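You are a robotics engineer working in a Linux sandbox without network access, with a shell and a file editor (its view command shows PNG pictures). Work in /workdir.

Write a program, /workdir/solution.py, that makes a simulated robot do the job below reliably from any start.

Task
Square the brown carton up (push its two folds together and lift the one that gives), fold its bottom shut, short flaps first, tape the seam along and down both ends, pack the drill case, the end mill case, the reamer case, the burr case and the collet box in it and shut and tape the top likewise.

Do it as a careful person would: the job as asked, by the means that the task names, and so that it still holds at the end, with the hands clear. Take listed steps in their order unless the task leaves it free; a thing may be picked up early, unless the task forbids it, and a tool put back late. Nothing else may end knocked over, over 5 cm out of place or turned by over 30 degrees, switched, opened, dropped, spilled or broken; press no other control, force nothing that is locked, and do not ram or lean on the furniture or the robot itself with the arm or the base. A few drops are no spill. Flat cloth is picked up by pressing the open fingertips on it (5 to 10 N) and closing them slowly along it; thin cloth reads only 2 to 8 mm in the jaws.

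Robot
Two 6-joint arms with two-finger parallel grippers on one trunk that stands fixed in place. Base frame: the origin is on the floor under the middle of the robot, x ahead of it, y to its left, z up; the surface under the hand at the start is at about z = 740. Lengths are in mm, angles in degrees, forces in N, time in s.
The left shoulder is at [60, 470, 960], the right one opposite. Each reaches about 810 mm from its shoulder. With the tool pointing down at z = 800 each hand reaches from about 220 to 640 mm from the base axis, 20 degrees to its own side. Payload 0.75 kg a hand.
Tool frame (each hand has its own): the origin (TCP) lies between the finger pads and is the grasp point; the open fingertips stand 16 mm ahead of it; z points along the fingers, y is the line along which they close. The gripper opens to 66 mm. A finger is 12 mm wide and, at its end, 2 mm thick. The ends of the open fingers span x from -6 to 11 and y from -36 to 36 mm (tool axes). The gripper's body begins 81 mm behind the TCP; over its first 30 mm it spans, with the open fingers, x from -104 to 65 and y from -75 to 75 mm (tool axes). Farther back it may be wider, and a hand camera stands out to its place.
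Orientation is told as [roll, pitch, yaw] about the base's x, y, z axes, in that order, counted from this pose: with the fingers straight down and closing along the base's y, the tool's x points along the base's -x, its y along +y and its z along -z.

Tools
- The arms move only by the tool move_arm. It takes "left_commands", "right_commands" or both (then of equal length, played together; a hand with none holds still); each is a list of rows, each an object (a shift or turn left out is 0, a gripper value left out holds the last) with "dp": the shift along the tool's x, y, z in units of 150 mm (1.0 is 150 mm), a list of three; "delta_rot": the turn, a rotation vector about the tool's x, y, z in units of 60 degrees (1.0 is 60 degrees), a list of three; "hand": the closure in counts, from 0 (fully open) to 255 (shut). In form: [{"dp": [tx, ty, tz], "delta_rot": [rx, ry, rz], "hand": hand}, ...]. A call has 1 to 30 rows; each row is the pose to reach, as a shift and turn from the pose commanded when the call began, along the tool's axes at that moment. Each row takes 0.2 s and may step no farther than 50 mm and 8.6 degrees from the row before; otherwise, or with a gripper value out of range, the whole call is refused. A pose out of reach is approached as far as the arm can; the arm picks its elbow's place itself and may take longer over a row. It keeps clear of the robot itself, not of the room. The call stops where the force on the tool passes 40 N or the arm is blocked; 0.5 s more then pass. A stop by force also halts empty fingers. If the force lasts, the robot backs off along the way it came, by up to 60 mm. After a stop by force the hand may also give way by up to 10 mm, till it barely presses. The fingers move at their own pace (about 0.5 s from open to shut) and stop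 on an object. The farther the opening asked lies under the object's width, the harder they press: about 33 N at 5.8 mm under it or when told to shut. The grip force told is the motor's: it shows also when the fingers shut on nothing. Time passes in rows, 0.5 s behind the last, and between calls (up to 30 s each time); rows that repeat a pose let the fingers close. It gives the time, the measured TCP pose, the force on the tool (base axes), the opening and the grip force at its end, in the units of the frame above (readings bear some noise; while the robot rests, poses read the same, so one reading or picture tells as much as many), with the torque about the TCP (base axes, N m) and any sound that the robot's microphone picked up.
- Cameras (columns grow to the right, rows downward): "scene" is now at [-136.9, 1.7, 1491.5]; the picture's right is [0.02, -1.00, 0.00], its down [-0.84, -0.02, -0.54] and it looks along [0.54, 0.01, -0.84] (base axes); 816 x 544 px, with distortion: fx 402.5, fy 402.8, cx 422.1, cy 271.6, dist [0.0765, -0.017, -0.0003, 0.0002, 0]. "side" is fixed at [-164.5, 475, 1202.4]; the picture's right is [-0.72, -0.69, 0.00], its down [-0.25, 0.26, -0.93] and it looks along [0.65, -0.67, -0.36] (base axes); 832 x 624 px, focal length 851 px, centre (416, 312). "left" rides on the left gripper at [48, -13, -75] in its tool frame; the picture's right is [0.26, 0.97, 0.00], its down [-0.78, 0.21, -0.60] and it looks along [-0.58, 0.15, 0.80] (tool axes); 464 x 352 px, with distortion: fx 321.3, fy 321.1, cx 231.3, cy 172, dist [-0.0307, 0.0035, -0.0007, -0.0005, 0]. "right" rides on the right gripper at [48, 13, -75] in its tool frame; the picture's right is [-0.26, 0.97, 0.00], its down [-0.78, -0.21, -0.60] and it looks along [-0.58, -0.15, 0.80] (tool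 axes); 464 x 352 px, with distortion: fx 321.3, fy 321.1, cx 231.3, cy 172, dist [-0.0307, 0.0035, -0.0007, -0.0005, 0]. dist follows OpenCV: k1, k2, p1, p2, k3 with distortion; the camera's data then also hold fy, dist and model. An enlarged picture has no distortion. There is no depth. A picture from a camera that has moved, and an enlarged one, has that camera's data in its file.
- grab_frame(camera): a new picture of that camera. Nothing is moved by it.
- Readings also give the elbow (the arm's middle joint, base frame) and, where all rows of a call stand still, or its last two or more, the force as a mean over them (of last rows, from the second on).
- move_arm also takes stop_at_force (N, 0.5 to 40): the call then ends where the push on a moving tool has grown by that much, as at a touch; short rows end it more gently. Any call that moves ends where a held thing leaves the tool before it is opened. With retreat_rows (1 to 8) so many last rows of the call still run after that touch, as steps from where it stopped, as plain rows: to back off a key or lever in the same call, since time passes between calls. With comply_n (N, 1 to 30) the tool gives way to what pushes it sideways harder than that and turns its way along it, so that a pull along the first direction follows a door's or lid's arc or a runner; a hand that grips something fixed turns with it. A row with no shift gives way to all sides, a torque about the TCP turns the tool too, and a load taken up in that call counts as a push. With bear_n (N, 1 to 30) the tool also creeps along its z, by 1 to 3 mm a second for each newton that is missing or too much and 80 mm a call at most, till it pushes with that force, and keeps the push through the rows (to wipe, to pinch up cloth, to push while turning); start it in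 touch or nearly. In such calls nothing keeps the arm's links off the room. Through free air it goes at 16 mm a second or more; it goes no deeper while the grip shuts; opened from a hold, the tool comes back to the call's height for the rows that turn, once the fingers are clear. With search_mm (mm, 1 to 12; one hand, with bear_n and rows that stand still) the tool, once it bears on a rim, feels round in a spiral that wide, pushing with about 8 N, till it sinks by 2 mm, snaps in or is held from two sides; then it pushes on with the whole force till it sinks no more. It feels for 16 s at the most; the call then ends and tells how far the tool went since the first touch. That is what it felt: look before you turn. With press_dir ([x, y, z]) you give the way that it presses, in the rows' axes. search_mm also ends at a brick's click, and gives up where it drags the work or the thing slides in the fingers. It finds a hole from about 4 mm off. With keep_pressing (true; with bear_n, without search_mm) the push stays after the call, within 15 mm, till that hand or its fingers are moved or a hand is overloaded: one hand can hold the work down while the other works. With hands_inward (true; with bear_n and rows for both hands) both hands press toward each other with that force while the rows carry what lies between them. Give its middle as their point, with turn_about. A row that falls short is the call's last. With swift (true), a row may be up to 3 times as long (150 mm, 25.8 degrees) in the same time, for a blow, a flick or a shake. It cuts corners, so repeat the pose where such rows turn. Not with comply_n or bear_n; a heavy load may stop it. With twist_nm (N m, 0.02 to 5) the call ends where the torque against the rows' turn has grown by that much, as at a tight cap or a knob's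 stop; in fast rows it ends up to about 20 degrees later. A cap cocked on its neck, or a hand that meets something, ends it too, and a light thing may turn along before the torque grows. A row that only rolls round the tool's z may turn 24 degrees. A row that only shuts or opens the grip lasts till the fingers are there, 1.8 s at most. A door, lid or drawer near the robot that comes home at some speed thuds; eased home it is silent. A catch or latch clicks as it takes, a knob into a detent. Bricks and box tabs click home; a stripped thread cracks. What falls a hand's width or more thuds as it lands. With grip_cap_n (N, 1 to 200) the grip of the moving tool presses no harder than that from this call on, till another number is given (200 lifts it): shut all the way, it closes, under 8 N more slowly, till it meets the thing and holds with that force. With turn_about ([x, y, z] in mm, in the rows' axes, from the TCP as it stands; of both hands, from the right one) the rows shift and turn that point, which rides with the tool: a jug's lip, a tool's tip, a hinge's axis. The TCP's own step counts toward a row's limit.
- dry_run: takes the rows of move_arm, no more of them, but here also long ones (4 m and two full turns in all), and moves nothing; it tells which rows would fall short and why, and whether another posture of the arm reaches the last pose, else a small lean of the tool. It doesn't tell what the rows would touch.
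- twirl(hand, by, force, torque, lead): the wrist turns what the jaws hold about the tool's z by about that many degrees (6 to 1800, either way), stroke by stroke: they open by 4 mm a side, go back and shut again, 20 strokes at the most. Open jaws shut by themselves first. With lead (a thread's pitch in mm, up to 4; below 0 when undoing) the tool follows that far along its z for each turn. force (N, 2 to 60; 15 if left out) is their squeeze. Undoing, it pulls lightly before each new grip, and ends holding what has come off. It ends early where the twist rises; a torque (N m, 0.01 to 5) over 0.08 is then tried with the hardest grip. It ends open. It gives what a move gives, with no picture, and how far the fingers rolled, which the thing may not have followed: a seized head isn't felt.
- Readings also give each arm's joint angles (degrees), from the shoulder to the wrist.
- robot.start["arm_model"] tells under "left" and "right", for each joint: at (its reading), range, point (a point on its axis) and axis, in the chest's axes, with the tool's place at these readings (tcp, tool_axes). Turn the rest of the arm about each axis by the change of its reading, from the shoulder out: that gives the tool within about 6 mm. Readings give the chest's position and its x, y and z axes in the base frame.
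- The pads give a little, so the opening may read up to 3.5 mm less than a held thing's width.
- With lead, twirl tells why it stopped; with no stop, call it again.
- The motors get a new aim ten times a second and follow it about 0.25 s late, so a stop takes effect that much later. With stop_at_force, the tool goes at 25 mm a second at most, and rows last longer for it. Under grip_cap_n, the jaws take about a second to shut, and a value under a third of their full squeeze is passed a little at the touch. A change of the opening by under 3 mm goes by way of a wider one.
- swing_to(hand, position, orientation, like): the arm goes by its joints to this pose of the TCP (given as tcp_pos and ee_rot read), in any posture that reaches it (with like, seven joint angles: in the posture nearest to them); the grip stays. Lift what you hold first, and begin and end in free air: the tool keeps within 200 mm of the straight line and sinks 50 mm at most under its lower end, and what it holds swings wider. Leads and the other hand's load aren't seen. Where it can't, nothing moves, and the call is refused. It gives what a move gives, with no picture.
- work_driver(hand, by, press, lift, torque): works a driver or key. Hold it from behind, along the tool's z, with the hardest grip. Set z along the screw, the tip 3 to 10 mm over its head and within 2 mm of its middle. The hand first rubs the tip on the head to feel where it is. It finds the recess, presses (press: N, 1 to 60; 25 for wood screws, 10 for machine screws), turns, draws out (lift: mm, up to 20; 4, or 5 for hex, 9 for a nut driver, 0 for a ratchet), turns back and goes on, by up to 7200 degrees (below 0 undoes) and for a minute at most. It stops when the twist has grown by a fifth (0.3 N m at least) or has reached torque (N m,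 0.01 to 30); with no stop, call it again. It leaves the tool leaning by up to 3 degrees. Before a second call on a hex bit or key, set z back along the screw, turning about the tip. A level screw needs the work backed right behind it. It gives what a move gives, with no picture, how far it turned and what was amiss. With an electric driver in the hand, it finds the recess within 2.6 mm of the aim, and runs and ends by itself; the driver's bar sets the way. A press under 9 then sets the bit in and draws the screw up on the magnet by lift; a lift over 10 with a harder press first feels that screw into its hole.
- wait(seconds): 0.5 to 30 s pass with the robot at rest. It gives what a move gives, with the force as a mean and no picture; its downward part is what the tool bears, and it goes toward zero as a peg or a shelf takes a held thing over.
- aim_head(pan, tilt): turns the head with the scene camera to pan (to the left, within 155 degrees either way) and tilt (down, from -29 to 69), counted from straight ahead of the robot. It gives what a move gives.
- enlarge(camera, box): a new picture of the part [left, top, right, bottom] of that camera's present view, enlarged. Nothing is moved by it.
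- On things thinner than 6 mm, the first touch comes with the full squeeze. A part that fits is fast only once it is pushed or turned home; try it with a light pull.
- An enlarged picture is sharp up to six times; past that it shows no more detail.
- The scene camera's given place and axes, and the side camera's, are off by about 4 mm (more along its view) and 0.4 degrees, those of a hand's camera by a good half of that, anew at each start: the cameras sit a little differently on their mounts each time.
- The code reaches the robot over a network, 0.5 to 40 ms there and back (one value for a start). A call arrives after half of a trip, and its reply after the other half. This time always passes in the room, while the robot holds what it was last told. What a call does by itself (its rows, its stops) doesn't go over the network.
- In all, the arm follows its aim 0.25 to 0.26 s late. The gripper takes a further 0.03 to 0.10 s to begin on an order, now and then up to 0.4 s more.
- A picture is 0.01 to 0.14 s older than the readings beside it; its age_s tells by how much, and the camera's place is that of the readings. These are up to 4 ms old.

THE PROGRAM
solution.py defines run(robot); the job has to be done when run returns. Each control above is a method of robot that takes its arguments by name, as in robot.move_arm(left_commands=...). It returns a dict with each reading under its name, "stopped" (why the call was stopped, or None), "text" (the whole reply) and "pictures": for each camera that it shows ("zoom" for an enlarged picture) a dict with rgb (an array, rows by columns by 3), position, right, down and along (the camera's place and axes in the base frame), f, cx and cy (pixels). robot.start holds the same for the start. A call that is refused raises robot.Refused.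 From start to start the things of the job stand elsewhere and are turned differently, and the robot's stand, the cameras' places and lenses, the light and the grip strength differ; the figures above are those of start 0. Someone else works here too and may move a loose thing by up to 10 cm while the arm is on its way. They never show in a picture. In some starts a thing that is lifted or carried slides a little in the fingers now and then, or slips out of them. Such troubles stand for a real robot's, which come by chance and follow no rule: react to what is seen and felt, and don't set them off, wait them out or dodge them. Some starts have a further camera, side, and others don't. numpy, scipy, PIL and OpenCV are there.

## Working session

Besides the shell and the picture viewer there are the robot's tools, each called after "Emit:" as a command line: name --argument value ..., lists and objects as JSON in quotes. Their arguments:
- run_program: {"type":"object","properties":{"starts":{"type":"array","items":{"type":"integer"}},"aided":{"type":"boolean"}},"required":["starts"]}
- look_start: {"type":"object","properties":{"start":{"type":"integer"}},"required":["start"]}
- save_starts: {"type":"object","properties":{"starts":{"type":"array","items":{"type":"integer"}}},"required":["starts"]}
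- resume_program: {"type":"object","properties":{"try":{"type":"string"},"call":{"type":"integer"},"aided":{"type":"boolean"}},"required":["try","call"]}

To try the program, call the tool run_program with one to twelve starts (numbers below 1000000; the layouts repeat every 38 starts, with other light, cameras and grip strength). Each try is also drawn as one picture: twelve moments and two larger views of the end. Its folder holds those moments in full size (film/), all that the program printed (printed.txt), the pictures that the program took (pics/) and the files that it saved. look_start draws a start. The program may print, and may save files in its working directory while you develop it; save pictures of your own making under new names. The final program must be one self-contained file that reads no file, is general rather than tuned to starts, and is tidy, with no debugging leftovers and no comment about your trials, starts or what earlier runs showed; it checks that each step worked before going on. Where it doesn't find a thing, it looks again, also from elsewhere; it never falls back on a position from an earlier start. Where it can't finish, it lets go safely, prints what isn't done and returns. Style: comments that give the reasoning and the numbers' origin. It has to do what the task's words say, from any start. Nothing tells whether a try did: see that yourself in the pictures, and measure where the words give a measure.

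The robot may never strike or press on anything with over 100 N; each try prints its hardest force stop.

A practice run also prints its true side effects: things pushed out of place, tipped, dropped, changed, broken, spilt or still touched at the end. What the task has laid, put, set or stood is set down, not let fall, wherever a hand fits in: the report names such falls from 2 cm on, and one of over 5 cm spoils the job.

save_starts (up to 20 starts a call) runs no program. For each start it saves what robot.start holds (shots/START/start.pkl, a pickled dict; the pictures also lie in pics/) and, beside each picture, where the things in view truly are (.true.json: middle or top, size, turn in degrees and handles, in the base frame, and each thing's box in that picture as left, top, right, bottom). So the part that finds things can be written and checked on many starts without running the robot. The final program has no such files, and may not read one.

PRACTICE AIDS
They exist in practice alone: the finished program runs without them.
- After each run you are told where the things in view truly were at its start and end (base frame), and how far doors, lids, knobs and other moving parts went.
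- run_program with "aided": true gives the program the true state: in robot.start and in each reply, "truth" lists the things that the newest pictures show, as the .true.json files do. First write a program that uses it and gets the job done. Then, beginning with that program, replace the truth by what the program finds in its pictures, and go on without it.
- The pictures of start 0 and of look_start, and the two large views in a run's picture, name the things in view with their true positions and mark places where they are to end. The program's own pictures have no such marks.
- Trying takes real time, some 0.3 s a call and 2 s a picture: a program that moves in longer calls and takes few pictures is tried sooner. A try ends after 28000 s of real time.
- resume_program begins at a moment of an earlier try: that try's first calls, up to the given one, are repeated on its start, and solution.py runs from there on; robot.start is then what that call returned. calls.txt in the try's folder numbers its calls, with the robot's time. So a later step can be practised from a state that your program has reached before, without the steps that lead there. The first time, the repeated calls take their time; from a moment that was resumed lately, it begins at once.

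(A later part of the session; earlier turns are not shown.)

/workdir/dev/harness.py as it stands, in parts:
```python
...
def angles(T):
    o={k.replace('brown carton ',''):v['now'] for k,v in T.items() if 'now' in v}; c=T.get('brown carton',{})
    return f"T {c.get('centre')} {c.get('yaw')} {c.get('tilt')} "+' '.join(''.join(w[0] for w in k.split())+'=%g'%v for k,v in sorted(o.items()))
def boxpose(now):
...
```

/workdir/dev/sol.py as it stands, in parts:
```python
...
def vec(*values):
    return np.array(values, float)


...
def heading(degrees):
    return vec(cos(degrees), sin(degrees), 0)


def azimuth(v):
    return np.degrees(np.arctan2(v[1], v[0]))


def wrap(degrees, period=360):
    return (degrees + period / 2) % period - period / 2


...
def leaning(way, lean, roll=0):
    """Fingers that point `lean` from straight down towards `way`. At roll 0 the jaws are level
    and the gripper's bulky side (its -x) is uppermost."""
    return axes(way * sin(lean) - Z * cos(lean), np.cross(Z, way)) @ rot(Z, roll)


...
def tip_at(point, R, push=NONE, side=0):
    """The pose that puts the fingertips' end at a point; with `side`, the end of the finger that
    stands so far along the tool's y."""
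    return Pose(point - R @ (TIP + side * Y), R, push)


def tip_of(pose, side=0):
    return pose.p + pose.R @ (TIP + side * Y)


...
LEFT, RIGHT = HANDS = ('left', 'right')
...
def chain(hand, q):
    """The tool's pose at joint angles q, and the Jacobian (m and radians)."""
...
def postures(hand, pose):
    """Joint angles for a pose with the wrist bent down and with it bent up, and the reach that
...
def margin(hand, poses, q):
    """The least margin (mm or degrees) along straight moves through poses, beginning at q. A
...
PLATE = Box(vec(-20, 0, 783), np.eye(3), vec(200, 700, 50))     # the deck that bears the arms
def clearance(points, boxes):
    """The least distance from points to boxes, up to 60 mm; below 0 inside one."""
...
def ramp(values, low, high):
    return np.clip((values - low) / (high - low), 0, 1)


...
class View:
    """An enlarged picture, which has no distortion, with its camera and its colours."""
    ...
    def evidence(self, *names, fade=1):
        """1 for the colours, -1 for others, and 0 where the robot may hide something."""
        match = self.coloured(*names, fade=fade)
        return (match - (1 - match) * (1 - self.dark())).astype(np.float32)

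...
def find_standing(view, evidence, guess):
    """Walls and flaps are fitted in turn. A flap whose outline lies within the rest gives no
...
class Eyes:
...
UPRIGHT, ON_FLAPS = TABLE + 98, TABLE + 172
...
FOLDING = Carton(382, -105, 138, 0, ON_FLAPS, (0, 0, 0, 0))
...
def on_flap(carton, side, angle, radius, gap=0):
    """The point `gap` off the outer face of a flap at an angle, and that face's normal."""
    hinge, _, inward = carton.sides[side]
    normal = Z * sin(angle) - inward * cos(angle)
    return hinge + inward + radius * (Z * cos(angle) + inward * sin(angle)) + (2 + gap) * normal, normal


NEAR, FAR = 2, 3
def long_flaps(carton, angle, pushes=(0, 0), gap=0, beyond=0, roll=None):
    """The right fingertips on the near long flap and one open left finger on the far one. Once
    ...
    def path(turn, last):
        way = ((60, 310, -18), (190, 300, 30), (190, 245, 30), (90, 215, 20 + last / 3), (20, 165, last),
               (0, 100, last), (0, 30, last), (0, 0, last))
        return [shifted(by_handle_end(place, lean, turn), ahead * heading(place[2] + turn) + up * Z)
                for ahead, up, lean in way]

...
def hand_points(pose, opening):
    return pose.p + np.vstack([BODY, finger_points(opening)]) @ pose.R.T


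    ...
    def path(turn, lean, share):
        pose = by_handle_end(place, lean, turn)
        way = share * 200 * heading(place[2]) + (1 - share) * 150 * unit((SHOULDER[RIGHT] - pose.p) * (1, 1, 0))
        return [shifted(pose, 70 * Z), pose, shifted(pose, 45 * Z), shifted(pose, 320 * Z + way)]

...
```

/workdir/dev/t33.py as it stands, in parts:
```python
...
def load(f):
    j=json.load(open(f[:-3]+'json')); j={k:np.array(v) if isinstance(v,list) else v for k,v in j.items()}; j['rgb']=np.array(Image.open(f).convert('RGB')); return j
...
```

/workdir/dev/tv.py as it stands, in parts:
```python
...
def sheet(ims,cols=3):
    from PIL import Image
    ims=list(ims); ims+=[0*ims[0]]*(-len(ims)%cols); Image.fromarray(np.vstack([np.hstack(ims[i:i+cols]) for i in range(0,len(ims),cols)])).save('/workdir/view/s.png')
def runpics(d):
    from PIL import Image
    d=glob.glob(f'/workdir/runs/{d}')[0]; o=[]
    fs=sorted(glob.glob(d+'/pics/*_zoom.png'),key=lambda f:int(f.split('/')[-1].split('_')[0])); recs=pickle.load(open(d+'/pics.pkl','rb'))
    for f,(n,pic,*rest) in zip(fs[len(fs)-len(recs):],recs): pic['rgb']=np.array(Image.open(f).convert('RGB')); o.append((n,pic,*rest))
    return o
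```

View /workdir/view/s.png

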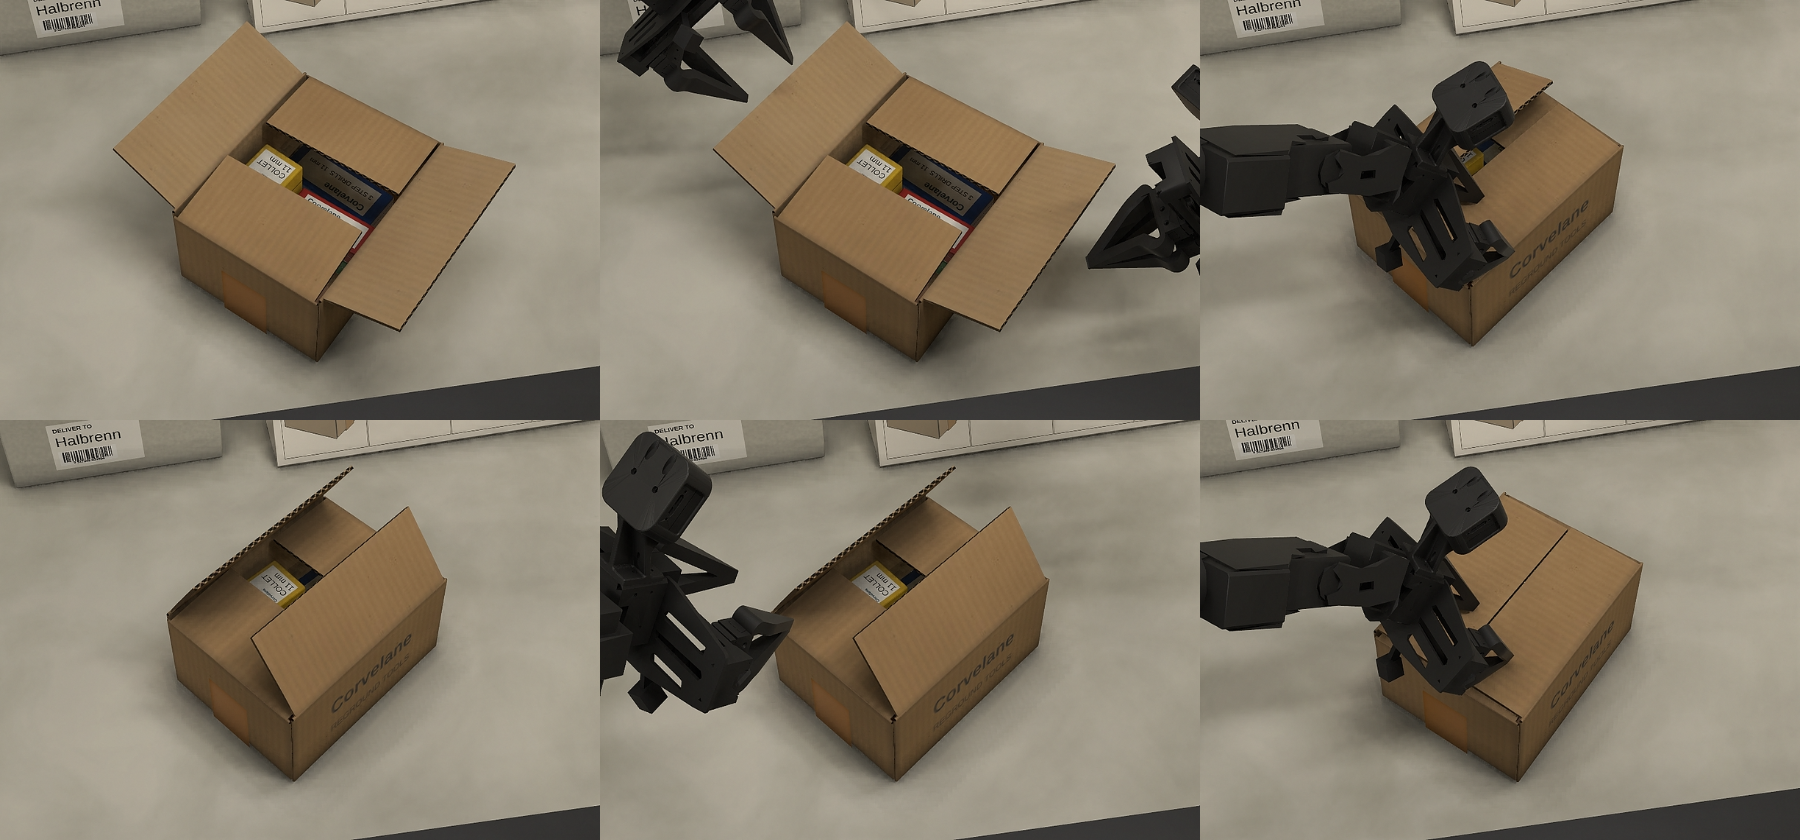

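```bash
cd /workdir/dev; grep -n "def find_standing" -B2 -A42 ../src/c_vision.py; sed -n 40,60p tv.py; cat t33.py | head -20; grep -n "def card" -A14 ../src/d_eyes.py; grep -n "def view" -A22 ../src/d_eyes.py
```

```text
418-
419-
420:def find_standing(view, evidence, guess):
421-    """Walls and flaps are fitted in turn. A flap whose outline lies within the rest gives no
422-    evidence, and keeps the angle of the guess. What card encloses may be the cases in it."""
423-    _, patches, stats, _ = cv2.connectedComponentsWithStats(np.uint8(evidence < 0))
424-    enclosed = stats[patches, 4] < 12000 * view.scale(guess.rim) ** 2
425-    enclosed &= ~np.isin(patches, np.r_[patches[0], patches[-1], patches[:, 0], patches[:, -1]])
426-    evidence = np.where(enclosed & (evidence < 0), np.float32(0), evidence)
427-
428-    def walls(carton, span):
429-        values = fit_carton(view, evidence, lambda x: Carton(*x, *carton[4:]).solids(),
430-                            vec(*carton[:4]), vec(8, 8, 5, 6), span)
431-        return None if values is None else Carton(*values, *carton[4:])
432-
433-    def with_flap(carton, side, angle):
434-        return carton._replace(flaps=carton.flaps[:side] + (angle,) + carton.flaps[side + 1:])
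435-
436-    carton, doubt = walls(guess, 100) or guess, 3 * view.scale(guess.rim) ** 2      # mm2 a degree
437-    for _ in range(3):
438-        before = carton.flaps
439-        for side in range(4):
440-            carton = max((with_flap(carton, side, angle) for angle in range(-110, 111, 5)),
441-                         key=lambda option: view.total(evidence, *option.solids())[0]
442-                         - doubt * abs(option.flaps[side] - guess.flaps[side]))
443-        found = walls(carton, 25)
444-        if found is None or np.abs(np.subtract(carton.flaps, before)).max() <= 10:
445-            break
446-        carton = found
447-    return found and fit_edges(view, evidence, found)
448-
449-
450-def shows_inside(view, carton, name):
451-    """Whether a case's colour shows in the carton's mouth. Shade deepens the card's tint, so the
452-    colour has to be strong. The thinnest case shows 500 mm2 of it."""
453-    mouth = placed(block(NONE, (LONG, SHORT, 0)), carton, carton.height)
454-    colour = np.float32(view.coloured(CASES[name][0], fade=1.55))
455-    return view.total(colour, mouth)[0] > 120 * view.scale(carton.rim) ** 2
456-
457-
458-def shows_tape(view, carton, end):
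459-    """Whether tape shows on the seam and down the left end (1) or the right one (-1). Its tint is
460-    stronger than the card's beside it by 0.4, or else, in the end's shade, it is a fifth lighter.
461-    Bare card differs by 0.04 at most."""
462-    def looks(point, way):
    d=glob.glob(f'/workdir/runs/{d}')[0]; o=[]
    fs=sorted(glob.glob(d+'/pics/*_zoom.png'),key=lambda f:int(f.split('/')[-1].split('_')[0])); recs=pickle.load(open(d+'/pics.pkl','rb'))
    for f,(n,pic,*rest) in zip(fs[len(fs)-len(recs):],recs): pic['rgb']=np.array(Image.open(f).convert('RGB')); o.append((n,pic,*rest))
    return o
from tv import *
from PIL import Image
def load(f):
    j=json.load(open(f[:-3]+'json')); j={k:np.array(v) if isinstance(v,list) else v for k,v in j.items()}; j['rgb']=np.array(Image.open(f).convert('RGB')); return j
if __name__=='__main__':
  ims=[]
  for a in sys.argv[1:]:
    r,n=a.split(':'); f=glob.glob(f'../runs/{r}*/pics/{n}_zoom.png')[0]; pic=load(f); v=View(pic); t=time.time(); p=find_gun(v,tuple(GUN_LIES)); print(a,p,'%.1fs'%(time.time()-t),[find_gun(v,(k,)) for k in GUN_LIES])
    ims.append(draw(pic,v,[] if p is None else [carried(s,gun_frame(p)) for s,_ in GUN_PARTS],None if p is None else (gun_frame(p).p,480),(470,350)))
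  sheet(ims)
109:    def card(self, view):
110-        """Evidence for the carton alone: none from the drawings, the tape or the orange case."""
111-        evidence = view.evidence('card')
112-        doubtful = np.maximum(view.taken_over(*self.backdrop), ramp(view.strength, 0.5, 0.65))
113-        return np.float32(np.where(evidence > 0, evidence * (1 - doubtful), evidence))
38:    def view(self, point, width, head=HEAD[0]):
39-        """A picture from the head of about `width` mm round a point."""
40-        self.aim(head)
41-        whole = View(self.whole, vec(0, 0, 255))
42-        size = vec(*whole.shape[::-1])
43-        part = size * min(1, width * whole.scale(point) / size[0])
44-        corner = np.clip(whole.pixels(point)[0] - part / 2, 0, size - part)
45-        box = np.int32([*corner, *(corner + part)]).tolist()
46-        view = View(self.motion.call('enlarge', camera='scene', box=box)['pictures']['zoom'], self.white)
47-        self.white = view.white
48-        return view.remounted(self.mounting)
49-
50-    def hand_view(self, hand):
51-        """A picture from a hand, placed where the hand truly is."""
52-        view = View(self.motion.call('enlarge', camera=hand, box=[0, 0, *self.sizes[hand]])['pictures']['zoom'])
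53-        q = self.motion.joints(hand)
54-        true, read = (chain(hand, angles)[0] for angles in (q, q - self.motion.arms[hand].zero))
55-        turn = true.R @ read.R.T
56-        view.position, view.frame = true.p + turn @ (view.position - read.p), turn @ view.frame
57-        return view
58-
59-    def calibrate(self):
60-        """Show the fingers to the head's camera, and find the camera's error and the joints'
```

```bash
cd /workdir/dev; cat > t41.py <<'EOF'
from t33 import *
from harness import boxpose
import os
def fl(now):
    T={k.replace('brown carton ',''):v['now'] for k,v in now.items() if 'now' in v}; return T
for d in sorted(glob.glob('../runs/0[6-9]*')):
    if not os.path.exists(d+'/pics.pkl'): continue
    recs=pickle.load(open(d+'/pics.pkl','rb')); last=None
    for i,(n,pic,now,q) in enumerate(recs):
        if pic['position'][2]<1400 or not q: continue
        try: b=boxpose(now)
        except Exception: continue
        if not b or abs(b[1][2,1])<.9: continue
        side='top' if b[1][2,1]>0 else 'bottom'; T=fl(now); L=[T[k] for k in (f'front {side} flap',f'back {side} flap') if k in T]
        if not L: continue
        tl=tip_of(chain(LEFT,q[LEFT])[0]); on=np.linalg.norm(tl-b[0]-48*Z)<70
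        if max(L)<60: last=(n,b)
        elif on and last and n-last[0]<45:
            D=b[0]-last[1][0]; al=heading(138); ac=heading(228)
            print(d[8:],side,n,i,'moved along %.0f across %.0f yaw %.0f'%(D@al,D@ac,wrap(azimuth(b[1][:,0])-azimuth(last[1][1][:,0]),180)),L,'tip',vec((tl-b[0])@al,(tl-b[0])@ac)); last=None
EOF
python3 t41.py
```

```text
061_start34 top 535 17 moved along -0 across -2 yaw 1 [90.3, 90.1] tip [48.5 17.3]
067_start20 bottom 187 54 moved along 4 across 0 yaw 8 [90.4, 90.4] tip [28.4  5.4]
070_start0 bottom 226 22 moved along -1 across -7 yaw 8 [90.3, 90.4] tip [32.1 16.5]
071_start0 bottom 230 19 moved along -0 across 0 yaw -0 [59.1, 65.4] tip [4.3 0. ]
072_start39 bottom 202 60 moved along 0 across -4 yaw 8 [90.4, 90.4] tip [33.   1.8]
072_start40 bottom 235 63 moved along -2 across -7 yaw 6 [90.6, 90.5] tip [29.6 -2. ]
072_start61 bottom 229 58 moved along -1 across -6 yaw 8 [90.4, 90.4] tip [32.7 10. ]
074_start0 bottom 273 32 moved along -1 across -4 yaw 8 [90.4, 90.4] tip [37.5 17. ]
075_start53 bottom 263 63 moved along 1 across -4 yaw 8 [90.5, 90.5] tip [38.7 11.6]
075_start53 top 528 125 moved along 0 across -4 yaw 1 [90.3, 90.2] tip [45.4 12.3]
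075_start69 bottom 269 67 moved along -1 across -3 yaw 7 [90.6, 90.5] tip [35.6 11.7]
075_start69 bottom 325 77 moved along 0 across -2 yaw 0 [90.4, 90.0] tip [35.5 16.7]
076_start69 bottom 268 10 moved along -2 across -3 yaw 7 [90.4, 90.3] tip [36.7 11.7]
077_start53 bottom 266 63 moved along -0 across -2 yaw 7 [90.4, 90.3] tip [35.8  9.9]
077_start80 bottom 242 57 moved along 1 across -2 yaw 6 [90.5, 90.4] tip [36.4 13.8]
077_start86 bottom 200 53 moved along 1 across -6 yaw 5 [90.4, 90.4] tip [31.6 12.9]
077_start86 bottom 226 60 moved along 0 across -1 yaw 1 [90.4, 90.4] tip [31.9 18.6]
077_start86 bottom 265 70 moved along 0 across -1 yaw -0 [90.4, 90.3] tip [33.6 15.1]
078_start53 bottom 269 10 moved along -1 across -2 yaw 6 [90.4, 90.4] tip [38.4  8.8]
081_start80 bottom 242 7 moved along -0 across -0 yaw 8 [90.5, 90.5] tip [39.6 14.3]
082_start41 bottom 190 51 moved along -1 across -5 yaw 7 [90.6, 90.6] tip [35.7  1.2]
082_start41 top 491 120 moved along 1 across -6 yaw 1 [90.3, 90.3] tip [41.6  9.3]
082_start43 bottom 227 55 moved along -1 across -3 yaw 6 [90.4, 90.4] tip [34.   5.2]
082_start43 top 500 118 moved along -0 across -3 yaw 1 [90.3, 90.3] tip [49.  12.1]
082_start46 bottom 257 60 moved along -0 across -2 yaw 6 [90.4, 90.4] tip [38.9  6.7]
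082_start46 bottom 293 68 moved along 1 across -2 yaw -0 [90.4, 90.3] tip [35.6  4.7]
082_start46 top 578 133 moved along 0 across -2 yaw 1 [90.3, 90.2] tip [51.2  6.3]
082_start47 bottom 272 63 moved along 0 across -2 yaw 6 [90.5, 90.5] tip [35.8  1.8]
082_start47 top 575 136 moved along 0 across -6 yaw 1 [90.3, 90.3] tip [48.4 13.1]
083_start47 top 576 18 moved along 1 across -6 yaw 1 [90.3, 90.1] tip [50.1 13.7]
092_start101 bottom 251 62 moved along 1 across -1 yaw 9 [90.3, 90.5] tip [35.3  7.9]
092_start102 bottom 188 52 moved along 0 across -6 yaw 6 [90.4, 90.4] tip [28.1 -5.5]
```

```bash
cd /workdir/dev; cat > t42.py <<'EOF'
from t33 import *
from harness import boxpose
def ev(v):
    e=v.evidence('card'); return np.float32(np.where(e>0,e*(1-ramp(v.strength,.5,.65)),e))
for f in (608,688):
    v=View(load(f'../runs/091_start106/pics/{f}_zoom.png')); print(f,find_standing(v,ev(v),FOLDING._replace(height=UPRIGHT,flaps=(90,)*4)))
for d,i,top in (('075_start53',125,1),('082_start41',120,1),('082_start43',118,1),('082_start46',133,1),('082_start47',136,1),('082_start47',63,0),('092_start102',52,0),('092_start101',62,0),('077_start86',53,0),('072_start40',63,0),('072_start61',58,0),('075_start69',67,0)):
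    n,pic,now,q=runpics(d)[i]; v=View(pic); c=find_standing(v,ev(v),FOLDING._replace(height=UPRIGHT if top else ON_FLAPS,flaps=(90,)*4)); print(d,c and c.flaps,c and vec(*c[:4]),boxpose(now)[0])
EOF
python3 t42.py
```

```text
608 Carton(x=np.float64(405.954219584298), y=np.float64(-93.37985701426798), yaw=np.float64(127.4107893359921), skew=np.float64(0.4717038836351637), height=838.0, flaps=(np.float64(90.0), np.float64(90.0), np.float64(90.0), np.float64(94.41539431462438)))
688 Carton(x=np.float64(390.2842817380982), y=np.float64(-115.66672082288918), yaw=np.float64(136.49878388812533), skew=np.float64(1.333975842766037), height=838.0, flaps=(np.float64(90.0), np.float64(90.0), np.float64(90.0), np.float64(90.0)))
075_start53 (np.float64(90.0), np.float64(90.0), np.float64(90.0), np.float64(90.0)) [383.3 -96.9 136.7   0.6] [ 391.5 -101.6  789.9]
082_start41 (np.float64(90.0), np.float64(90.0), np.float64(90.0), np.float64(90.0)) [ 370.2 -106.1  137.4    0.6] [ 381.5 -100.5  789.9]
082_start43 (np.float64(90.0), np.float64(90.0), np.float64(90.0), np.float64(90.0)) [ 395.6 -107.4  137.8    0.3] [ 395.2 -101.6  789.8]
082_start46 (np.float64(90.0), np.float64(90.0), np.float64(90.0), np.float64(90.0)) [ 402.2 -107.2  137.1    1.3] [ 391.3 -103.   789.9]
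082_start47 (np.float64(90.0), np.float64(90.0), np.float64(90.0), np.float64(90.0)) [374.3 -99.1 138.5   0.2] [ 386.2 -100.1  789.9]
082_start47 (np.float64(90.0), np.float64(90.0), np.float64(90.0), np.float64(95.0)) [ 368.3 -104.3  143.6   -2.4] [ 379.  -104.3  863.9]
092_start102 (np.float64(90.0), np.float64(90.0), np.float64(90.0), np.float64(90.0)) [ 392.7 -106.2  144.     0.4] [ 387.  -103.7  863.9]
092_start101 (np.float64(90.0), np.float64(90.0), np.float64(90.0), np.float64(90.0)) [ 374.  -102.4  146.8   -2.1] [ 375.5 -104.   863.9]
077_start86 (np.float64(90.0), np.float64(90.0), np.float64(90.0), np.float64(90.0)) [387.5 -93.8 142.   -0.3] [388.6 -93.5 863.9]
072_start40 (np.float64(90.0), np.float64(90.0), np.float64(90.0), np.float64(90.0)) [ 387.9 -112.2  144.    -0.5] [ 388.4 -107.7  863.9]
072_start61 (np.float64(90.0), np.float64(90.0), np.float64(90.0), np.float64(90.0)) [ 396.5 -101.6  147.6   -0.6] [ 385.5 -102.5  863.9]
075_start69 (np.float64(90.0), np.float64(90.0), np.float64(90.0), np.float64(95.0)) [384.5 -97.1 144.6  -4.6] [ 389.9 -103.5  863.9]
```

```bash
cd /workdir/dev; awk '{printf "%s:%s:%s ", $1,$2,substr($4,1,2)}' ../runs/091_start105/calls.txt | tr ' ' '\n' | sed -n '225,330p;520,625p' | tr '\n' ' '; ls ../runs/091_start105/pics | grep zoom.png | cut -d_ -f1 | tr '\n' ' ' | cut -c200-700;  python3 - <<'EOF'
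from tv import *
from PIL import Image
F=['../runs/091_start105/pics/%d_zoom.png'%n for n in (602,613,614,617,648,650)]
sheet([cv2.resize(np.array(Image.open(f).convert('RGB')),(600,420)) for f in F])
EOF
```

```text
225:550.8:mo 226:552.4:mo 227:552.5:en 228:556.2:mo 229:557.0:mo 230:558.5:mo 231:559.3:mo 232:560.4:mo 233:561.4:mo 234:562.4:mo 235:563.4:mo 236:564.4:mo 237:565.5:mo 238:566.5:mo 239:567.5:mo 240:571.1:mo 241:572.7:mo 242:576.6:mo 243:576.8:en 244:579.0:en 245:586.6:mo 246:586.8:en 247:589.2:mo 248:589.9:mo 249:591.3:mo 250:592.4:mo 251:594.0:mo 252:595.1:mo 253:603.0:mo 254:604.5:mo 255:605.3:mo 256:605.4:en 257:607.4:mo 258:608.1:mo 259:611.9:mo 260:613.5:mo 261:614.2:mo 262:614.9:mo 263:615.7:mo 264:620.5:mo 265:623.4:mo 266:625.2:mo 267:628.3:mo 268:631.5:mo 269:638.2:mo 270:643.5:mo 271:644.5:mo 272:645.2:mo 273:645.9:mo 274:646.7:mo 275:647.4:mo 276:648.2:mo 277:648.9:mo 278:649.6:mo 279:650.4:mo 280:651.1:mo 281:651.9:mo 282:652.6:mo 283:653.3:mo 284:654.1:mo 285:654.8:mo 286:655.5:mo 287:656.3:mo 288:657.0:mo 289:660.0:mo 290:665.4:mo 291:669.2:mo 292:672.6:mo 293:679.4:mo 294:680.1:mo 295:681.3:mo 296:682.0:mo 297:683.8:mo 298:685.1:mo 299:686.2:mo 300:687.4:mo 301:691.8:mo 302:691.9:en 303:694.4:en 304:696.6:en 305:704.1:mo 306:704.2:en 307:707.6:mo 308:708.4:mo 309:710.0:mo 310:710.9:mo 311:712.1:mo 312:713.0:mo 313:714.1:mo 314:715.0:mo 315:716.0:mo 316:716.9:mo 317:717.9:mo 318:721.6:mo 319:722.7:mo 320:726.5:mo 321:726.6:en 322:728.7:en 323:736.6:mo 324:736.7:en 325:738.9:mo 326:739.6:mo 327:741.0:mo 328:742.6:mo 329:744.1:mo 330:745.3:mo 520:1146.1:mo 521:1148.7:mo 522:1152.3:mo 523:1152.4:en 524:1152.5:en 525:1157.2:en 526:1160.2:en 527:1165.7:mo 528:1167.6:sw 529:1174.3:mo 530:1176.6:mo 531:1176.7:en 532:1181.3:mo 533:1182.1:mo 534:1188.8:mo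 535:1189.8:mo 536:1190.5:mo 537:1193.2:mo 538:1195.0:mo 539:1199.6:mo 540:1199.7:en 541:1202.4:en 542:1208.1:mo 543:1210.0:sw 544:1216.7:mo 545:1217.7:mo 546:1217.8:en 547:1219.4:en 548:1223.8:mo 549:1224.5:mo 550:1231.3:mo 551:1236.7:mo 552:1239.6:mo 553:1240.6:mo 554:1242.1:wa 555:1243.2:mo 556:1246.0:mo 557:1249.9:mo 558:1250.0:en 559:1252.3:en 560:1261.5:mo 561:1263.0:mo 562:1263.1:en 563:1266.4:mo 564:1267.3:mo 565:1268.5:mo 566:1269.6:mo 567:1270.6:mo 568:1271.5:mo 569:1272.5:mo 570:1273.4:mo 571:1274.5:mo 572:1275.4:mo 573:1276.4:mo 574:1277.3:mo 575:1278.4:mo 576:1279.5:mo 577:1280.5:mo 578:1281.5:mo 579:1282.6:mo 580:1283.8:mo 581:1284.8:mo 582:1285.7:mo 583:1286.7:mo 584:1287.6:mo 585:1288.5:mo 586:1289.7:mo 587:1290.7:mo 588:1293.1:mo 589:1297.5:mo 590:1299.5:mo 591:1303.4:mo 592:1303.5:en 593:1307.3:en 594:1309.9:en 595:1313.5:mo 596:1314.2:sw 597:1315.0:sw 598:1321.1:mo 599:1323.1:mo 600:1323.1:en 601:1327.5:mo 602:1328.2:mo 603:1335.0:mo 604:1340.3:mo 605:1343.1:mo 606:1344.0:mo 607:1345.6:wa 608:1346.7:mo 609:1349.6:mo 610:1353.5:mo 611:1353.5:en 612:1355.8:en 613:1365.5:mo 614:1367.3:mo 615:1367.4:en 616:1371.1:mo 617:1371.9:mo 618:1373.5:mo 619:1374.4:mo 620:1375.3:mo 621:1376.3:mo 622:1377.2:mo 623:1378.2:mo 624:1379.2:mo 625:1380.1:mo  233 242 243 246 259 260 267 284 285 287 298 346 347 348 350 366 367 369 380 423 424 425 428 430 435 447 448 454 468 469 470 471 474 481 490 491 492 493 496 503 512 513 514 515 518 525 533 534 535 536 539 547 555 556 557 558 561 568 577 578 579 580 585 594 595 601 602 613 614 617 648 649 650 656 668 669 672 687 688 690 700 745 746 747 750 
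```

View /workdir/view/s.png

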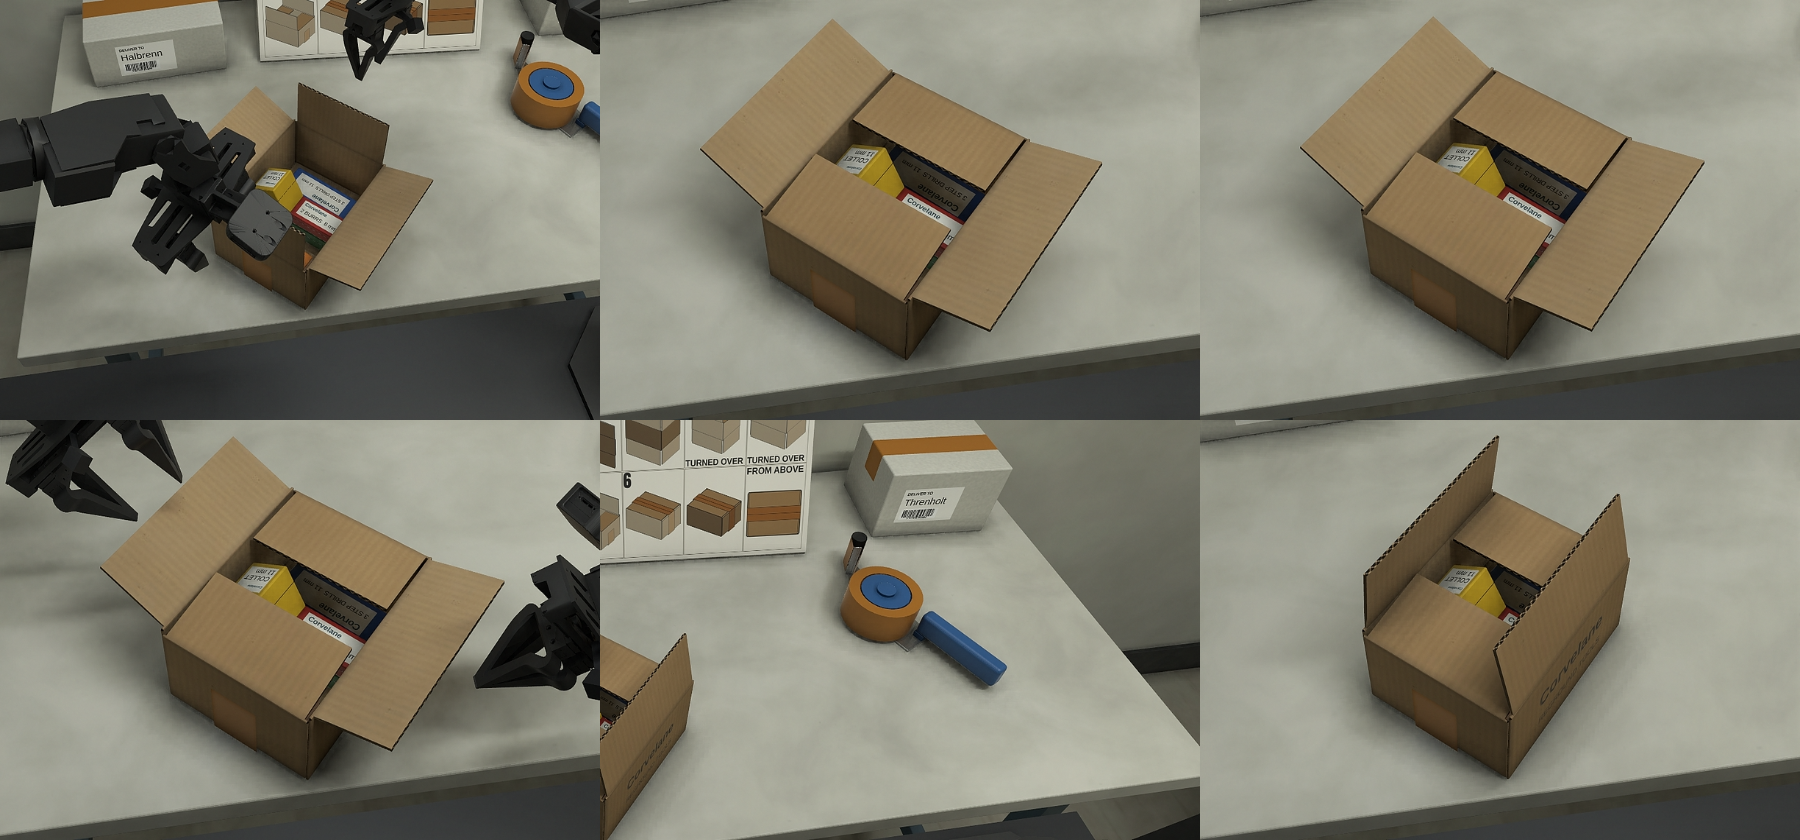

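```bash
cd /workdir/dev; grep -n "def hand_points" -B28 -A12 ../src/a_model.py; cat > t43.py <<'EOF'
from tv import *
from scipy.spatial import cKDTree
def gap(l,r):
    A=hand_points(l,60); B=hand_points(r,0); d,i=cKDTree(B).query(A); k=d.argmin(); return '%.0f'%d[k],(l.R.T@(A[k]-l.p)).round(),(r.R.T@(B[i[k]]-r.p)).round()
c=FOLDING._replace(height=UPRIGHT)
for a in (0,30,50,70,80,90): print(a,*gap(*long_flaps(c,a)))
for r in (-50,-40,-30,-20,0): print('roll',r,*gap(*long_flaps(c,90,roll=r)))
EOF
python3 t43.py
```

```text
0 124 [ 65. -26. -70.] [ -6.  75. -75.]
30 58 [ 30. -59. -54.] [  6.  75. -75.]
50 21 [ 30. -59. -54.] [ 30.  75. -75.]
70 12 [  3. -59. -54.] [ 30.  75. -75.]
80 9 [  3. -59. -54.] [ 30.  75. -75.]
90 7 [-24. -59. -54.] [ 18.  75. -75.]
roll -50 4 [  8. -32.  16.] [ 18.  13. -14.]
roll -40 5 [ -2. -32.  16.] [ 18.  13. -14.]
roll -30 15 [ -2. -32.  16.] [ 18.  13. -14.]
roll -20 14 [-24. -59. -54.] [ 65.  26. -70.]
roll 0 28 [ -98.  -11. -100.] [  30.   75. -100.]
```

```bash
cd /workdir/dev; grep -n "hand_points\|^def leaning\|^def tip_at\|^def tip_of" ../src/*.py | head -4; sed -n '/^# Boxes that/,/^def ease/p' ../src/a_model.py | head -5; grep -n "def finger_points" -B22 -A22 ../src/a_model.py ../src/e_paths.py ../src/c_vision.py ../src/f_plan.py| cut -d- -f3- | head -70; grep -n "^def leaning" -A16 ../src/a_model.py;  grep -n "^def on_flap" -A10 ../src/e_paths.py
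```

```text
../src/a_model.py:84:def leaning(way, lean, roll=0):
../src/a_model.py:93:def tip_at(point, R, push=NONE, side=0):
../src/a_model.py:99:def tip_of(pose, side=0):
../src/e_paths.py:272:def hand_points(pose, opening):
    """The least margin (mm or degrees) along straight moves through poses, beginning at q. A
    joint that would have to jump, as near the wrist's singularity, counts against it."""
    least = nearest_posture(hand, poses[0], q)[1]
    for a, b in zip(poses, poses[1:]):
        for pose in blend(a, b, between(a, b, 25, 5)):
            following, spare = nearest_posture(hand, pose, q)
            least, q = min(least, spare, 30 - np.abs(following - q).max()), following
    return least


def droop(q, J):
    """How far the joints sink under the arm's own weight (degrees), fitted like STIFFNESS."""
    fore = sin(q[1] + q[2])
    return vec(0, 0.15 + 1.05 * sin(q[1] + 11.3) + 0.45 * fore - J[2, 4], 0.8 * fore - 0.35,
               -3.5 * J[2, 3], -J[2, 4], 0)


def lattice(xs, ys, zs, pitch=14):
    sides = [np.linspace(a, b, int(abs(b - a) / pitch) + 2) for a, b in (xs, ys, zs)]
    return np.stack(np.meshgrid(*sides), -1).reshape(-1, 3)


../src/a_model.py:207:def finger_points(opening, length=70):
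    """Corners of the fingers' cross-sections in the tool's axes: 10 mm by 2 mm at the end, and
    growing at 18 degrees on the edges and 21 degrees on the backs."""
    return np.array([TIP + (i * (5 + 0.32 * back), j * (opening / 2 + 2 + 0.38 * back), -back)
                     for back in range(0, length + 1, 10) for i in (-1, 0, 1) for j in (-1, 1)])


# The rest of the gripper in the tool's axes: finger rail, camera, mount and wrist.
BODY = np.vstack([lattice((-30, 30), (-75, 75), (-75, -100)),
                  lattice((40, 65), (-26, 26), (-70, -90)),
                  lattice((-40, -110), (-22, 22), (-100, -150)),
                  lattice((-28, 28), (-28, 28), (-100, -225), 30)])

# An obstacle: middle, axes and half sizes.
Box = namedtuple('Box', 'middle axes half')
PLATE = Box(vec(-20, 0, 783), np.eye(3), vec(200, 700, 50))     # the deck that bears the arms


def clearance(points, boxes):
    """The least distance from points to boxes, up to 60 mm; below 0 inside one."""
    least, middle = 60.0, points.mean(0)
    radius = np.linalg.norm(points - middle, axis=1).max()
    for box in boxes:
84:def leaning(way, lean, roll=0):
85-    """Fingers that point `lean` from straight down towards `way`. At roll 0 the jaws are level
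86-    and the gripper's bulky side (its -x) is uppermost."""
87-    return axes(way * sin(lean) - Z * cos(lean), np.cross(Z, way)) @ rot(Z, roll)
88-
89-
90-TIP = vec(3, 0, 16)                         # the end of the shut fingers, in the tool's axes
91-
92-
93-def tip_at(point, R, push=NONE, side=0):
94-    """The pose that puts the fingertips' end at a point; with `side`, the end of the finger that
95-    stands so far along the tool's y."""
96-    return Pose(point - R @ (TIP + side * Y), R, push)
97-
98-
99-def tip_of(pose, side=0):
100-    return pose.p + pose.R @ (TIP + side * Y)
95:def on_flap(carton, side, angle, radius, gap=0):
96-    """The point `gap` off the outer face of a flap at an angle, and that face's normal."""
97-    hinge, _, inward = carton.sides[side]
98-    normal = Z * sin(angle) - inward * cos(angle)
99-    return hinge + inward + radius * (Z * cos(angle) + inward * sin(angle)) + (2 + gap) * normal, normal
100-
101-
102-NEAR, FAR = 2, 3
103-
104-
105-def long_flaps(carton, angle, pushes=(0, 0), gap=0, beyond=0, roll=None):
```

```bash
cd /workdir/dev; cat > t43.py <<'EOF'
from tv import *
from scipy.spatial import cKDTree
def lf(carton, angle, roll=None, W=90, L=30, A=-5, R=50, A0=-5):
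    spread = [-70, 0]
    radius = np.interp(angle, [30, 90], [58, 50])
    (far, out_far), (near, out_near) = on_flap(carton, FAR, angle, np.interp(angle,[30,90],[58,R])),on_flap(carton, NEAR, angle, radius)
    way = -heading(carton.yaw - np.interp(angle, spread, [60, 25]))
    left = leaning(way, 43, np.interp(angle, [0, 90], [-100, -60]) if roll is None else roll)
    way = heading(carton.yaw - np.interp(angle, spread + [90], [52, 65, W]))
    right = leaning(way, np.interp(angle, spread + [90], [54, 37, L]), 85)
    return (tip_at(far + 25 * carton.along, left, side=31), tip_at(near + np.interp(angle,[0,90],[A0,A]) * carton.along, right))
def gap(l,r):
    A=hand_points(l,60); B=hand_points(r,0); d,i=cKDTree(B).query(A); return d.min()
for W,L,A,R in ((90,30,-5,50),(90,30,-5,44),(90,40,-5,44),(75,37,-5,44),(65,37,-5,44),(65,37,-15,44),(75,37,-20,44),(65,37,-25,44),(90,30,-25,44),(80,35,-25,44)):
    k=dict(W=W,L=L,A=A,R=R); out=[]
    for h in (UPRIGHT,ON_FLAPS):
      m=99;cl=99
      for dx,dy,dyaw in ((0,0,0),(-20,0,0),(20,0,8),(0,20,-8),(0,-20,8)):
        c=FOLDING._replace(height=h,x=382+dx,y=-105+dy,yaw=138+dyaw); P=[lf(c,a,**k)[1] for a in (0,30,60,90)]
        m=min(m,max(margin(RIGHT,P,q) for q in postures(RIGHT,P[0])[0])); cl=min(cl,*(clearance(hand_points(p,0),[PLATE]) for p in P))
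      out+=[m,cl]
    print(k,np.array([gap(*lf(c,a,**k)) for a in (30,50,70,80,90)]).round(),np.array([gap(*lf(c,90,r,**k)) for r in (-50,-40,-30,-20,0)]).round(),np.array(out))
EOF
python3 t43.py
```

```text
{'W': 90, 'L': 30, 'A': -5, 'R': 50} [58. 21. 12.  9.  7.] [ 4.  5. 15. 14. 28.] [14.4 60.  19.8 60. ]
{'W': 90, 'L': 30, 'A': -5, 'R': 44} [58. 23. 13. 10. 11.] [ 5.  9. 15. 19. 30.] [14.4 60.  19.8 60. ]
{'W': 90, 'L': 40, 'A': -5, 'R': 44} [64. 34. 23. 21. 21.] [14. 14. 17. 25. 41.] [-52.7  60.   11.7  60. ]
{'W': 75, 'L': 37, 'A': -5, 'R': 44} [63. 35. 24. 21. 21.] [17. 17. 20. 27. 43.] [22.6 60.  26.6 60. ]
{'W': 65, 'L': 37, 'A': -5, 'R': 44} [62. 37. 24. 21. 21.] [20. 19. 22. 29. 47.] [23.5 60.  27.  60. ]
{'W': 65, 'L': 37, 'A': -15, 'R': 44} [64. 40. 27. 26. 26.] [25. 26. 31. 39. 54.] [23.3 60.  26.7 60. ]
{'W': 75, 'L': 37, 'A': -20, 'R': 44} [65. 37. 29. 25. 25.] [25. 27. 33. 42. 52.] [22.9 60.  26.9 60. ]
{'W': 65, 'L': 37, 'A': -25, 'R': 44} [66. 42. 32. 29. 31.] [31. 34. 41. 49. 60.] [23.2 60.  26.4 60. ]
{'W': 90, 'L': 30, 'A': -25, 'R': 44} [60. 27. 20. 20. 16.] [19. 25. 26. 27. 42.] [15.9 60.  20.8 60. ]
{'W': 80, 'L': 35, 'A': -25, 'R': 44} [64. 35. 28. 25. 26.] [25. 29. 36. 45. 50.] [22.  60.  24.7 60. ]
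```

```bash
cd /workdir/dev; python3 - <<'EOF'
from tv import *
from PIL import Image
F=['../runs/091_start105/pics/%d_zoom.png'%n for n in (284,298,346,347,348,366)]
sheet([cv2.resize(np.array(Image.open(f).convert('RGB')),(600,420)) for f in F])
EOF
```

```text
(no output)
```

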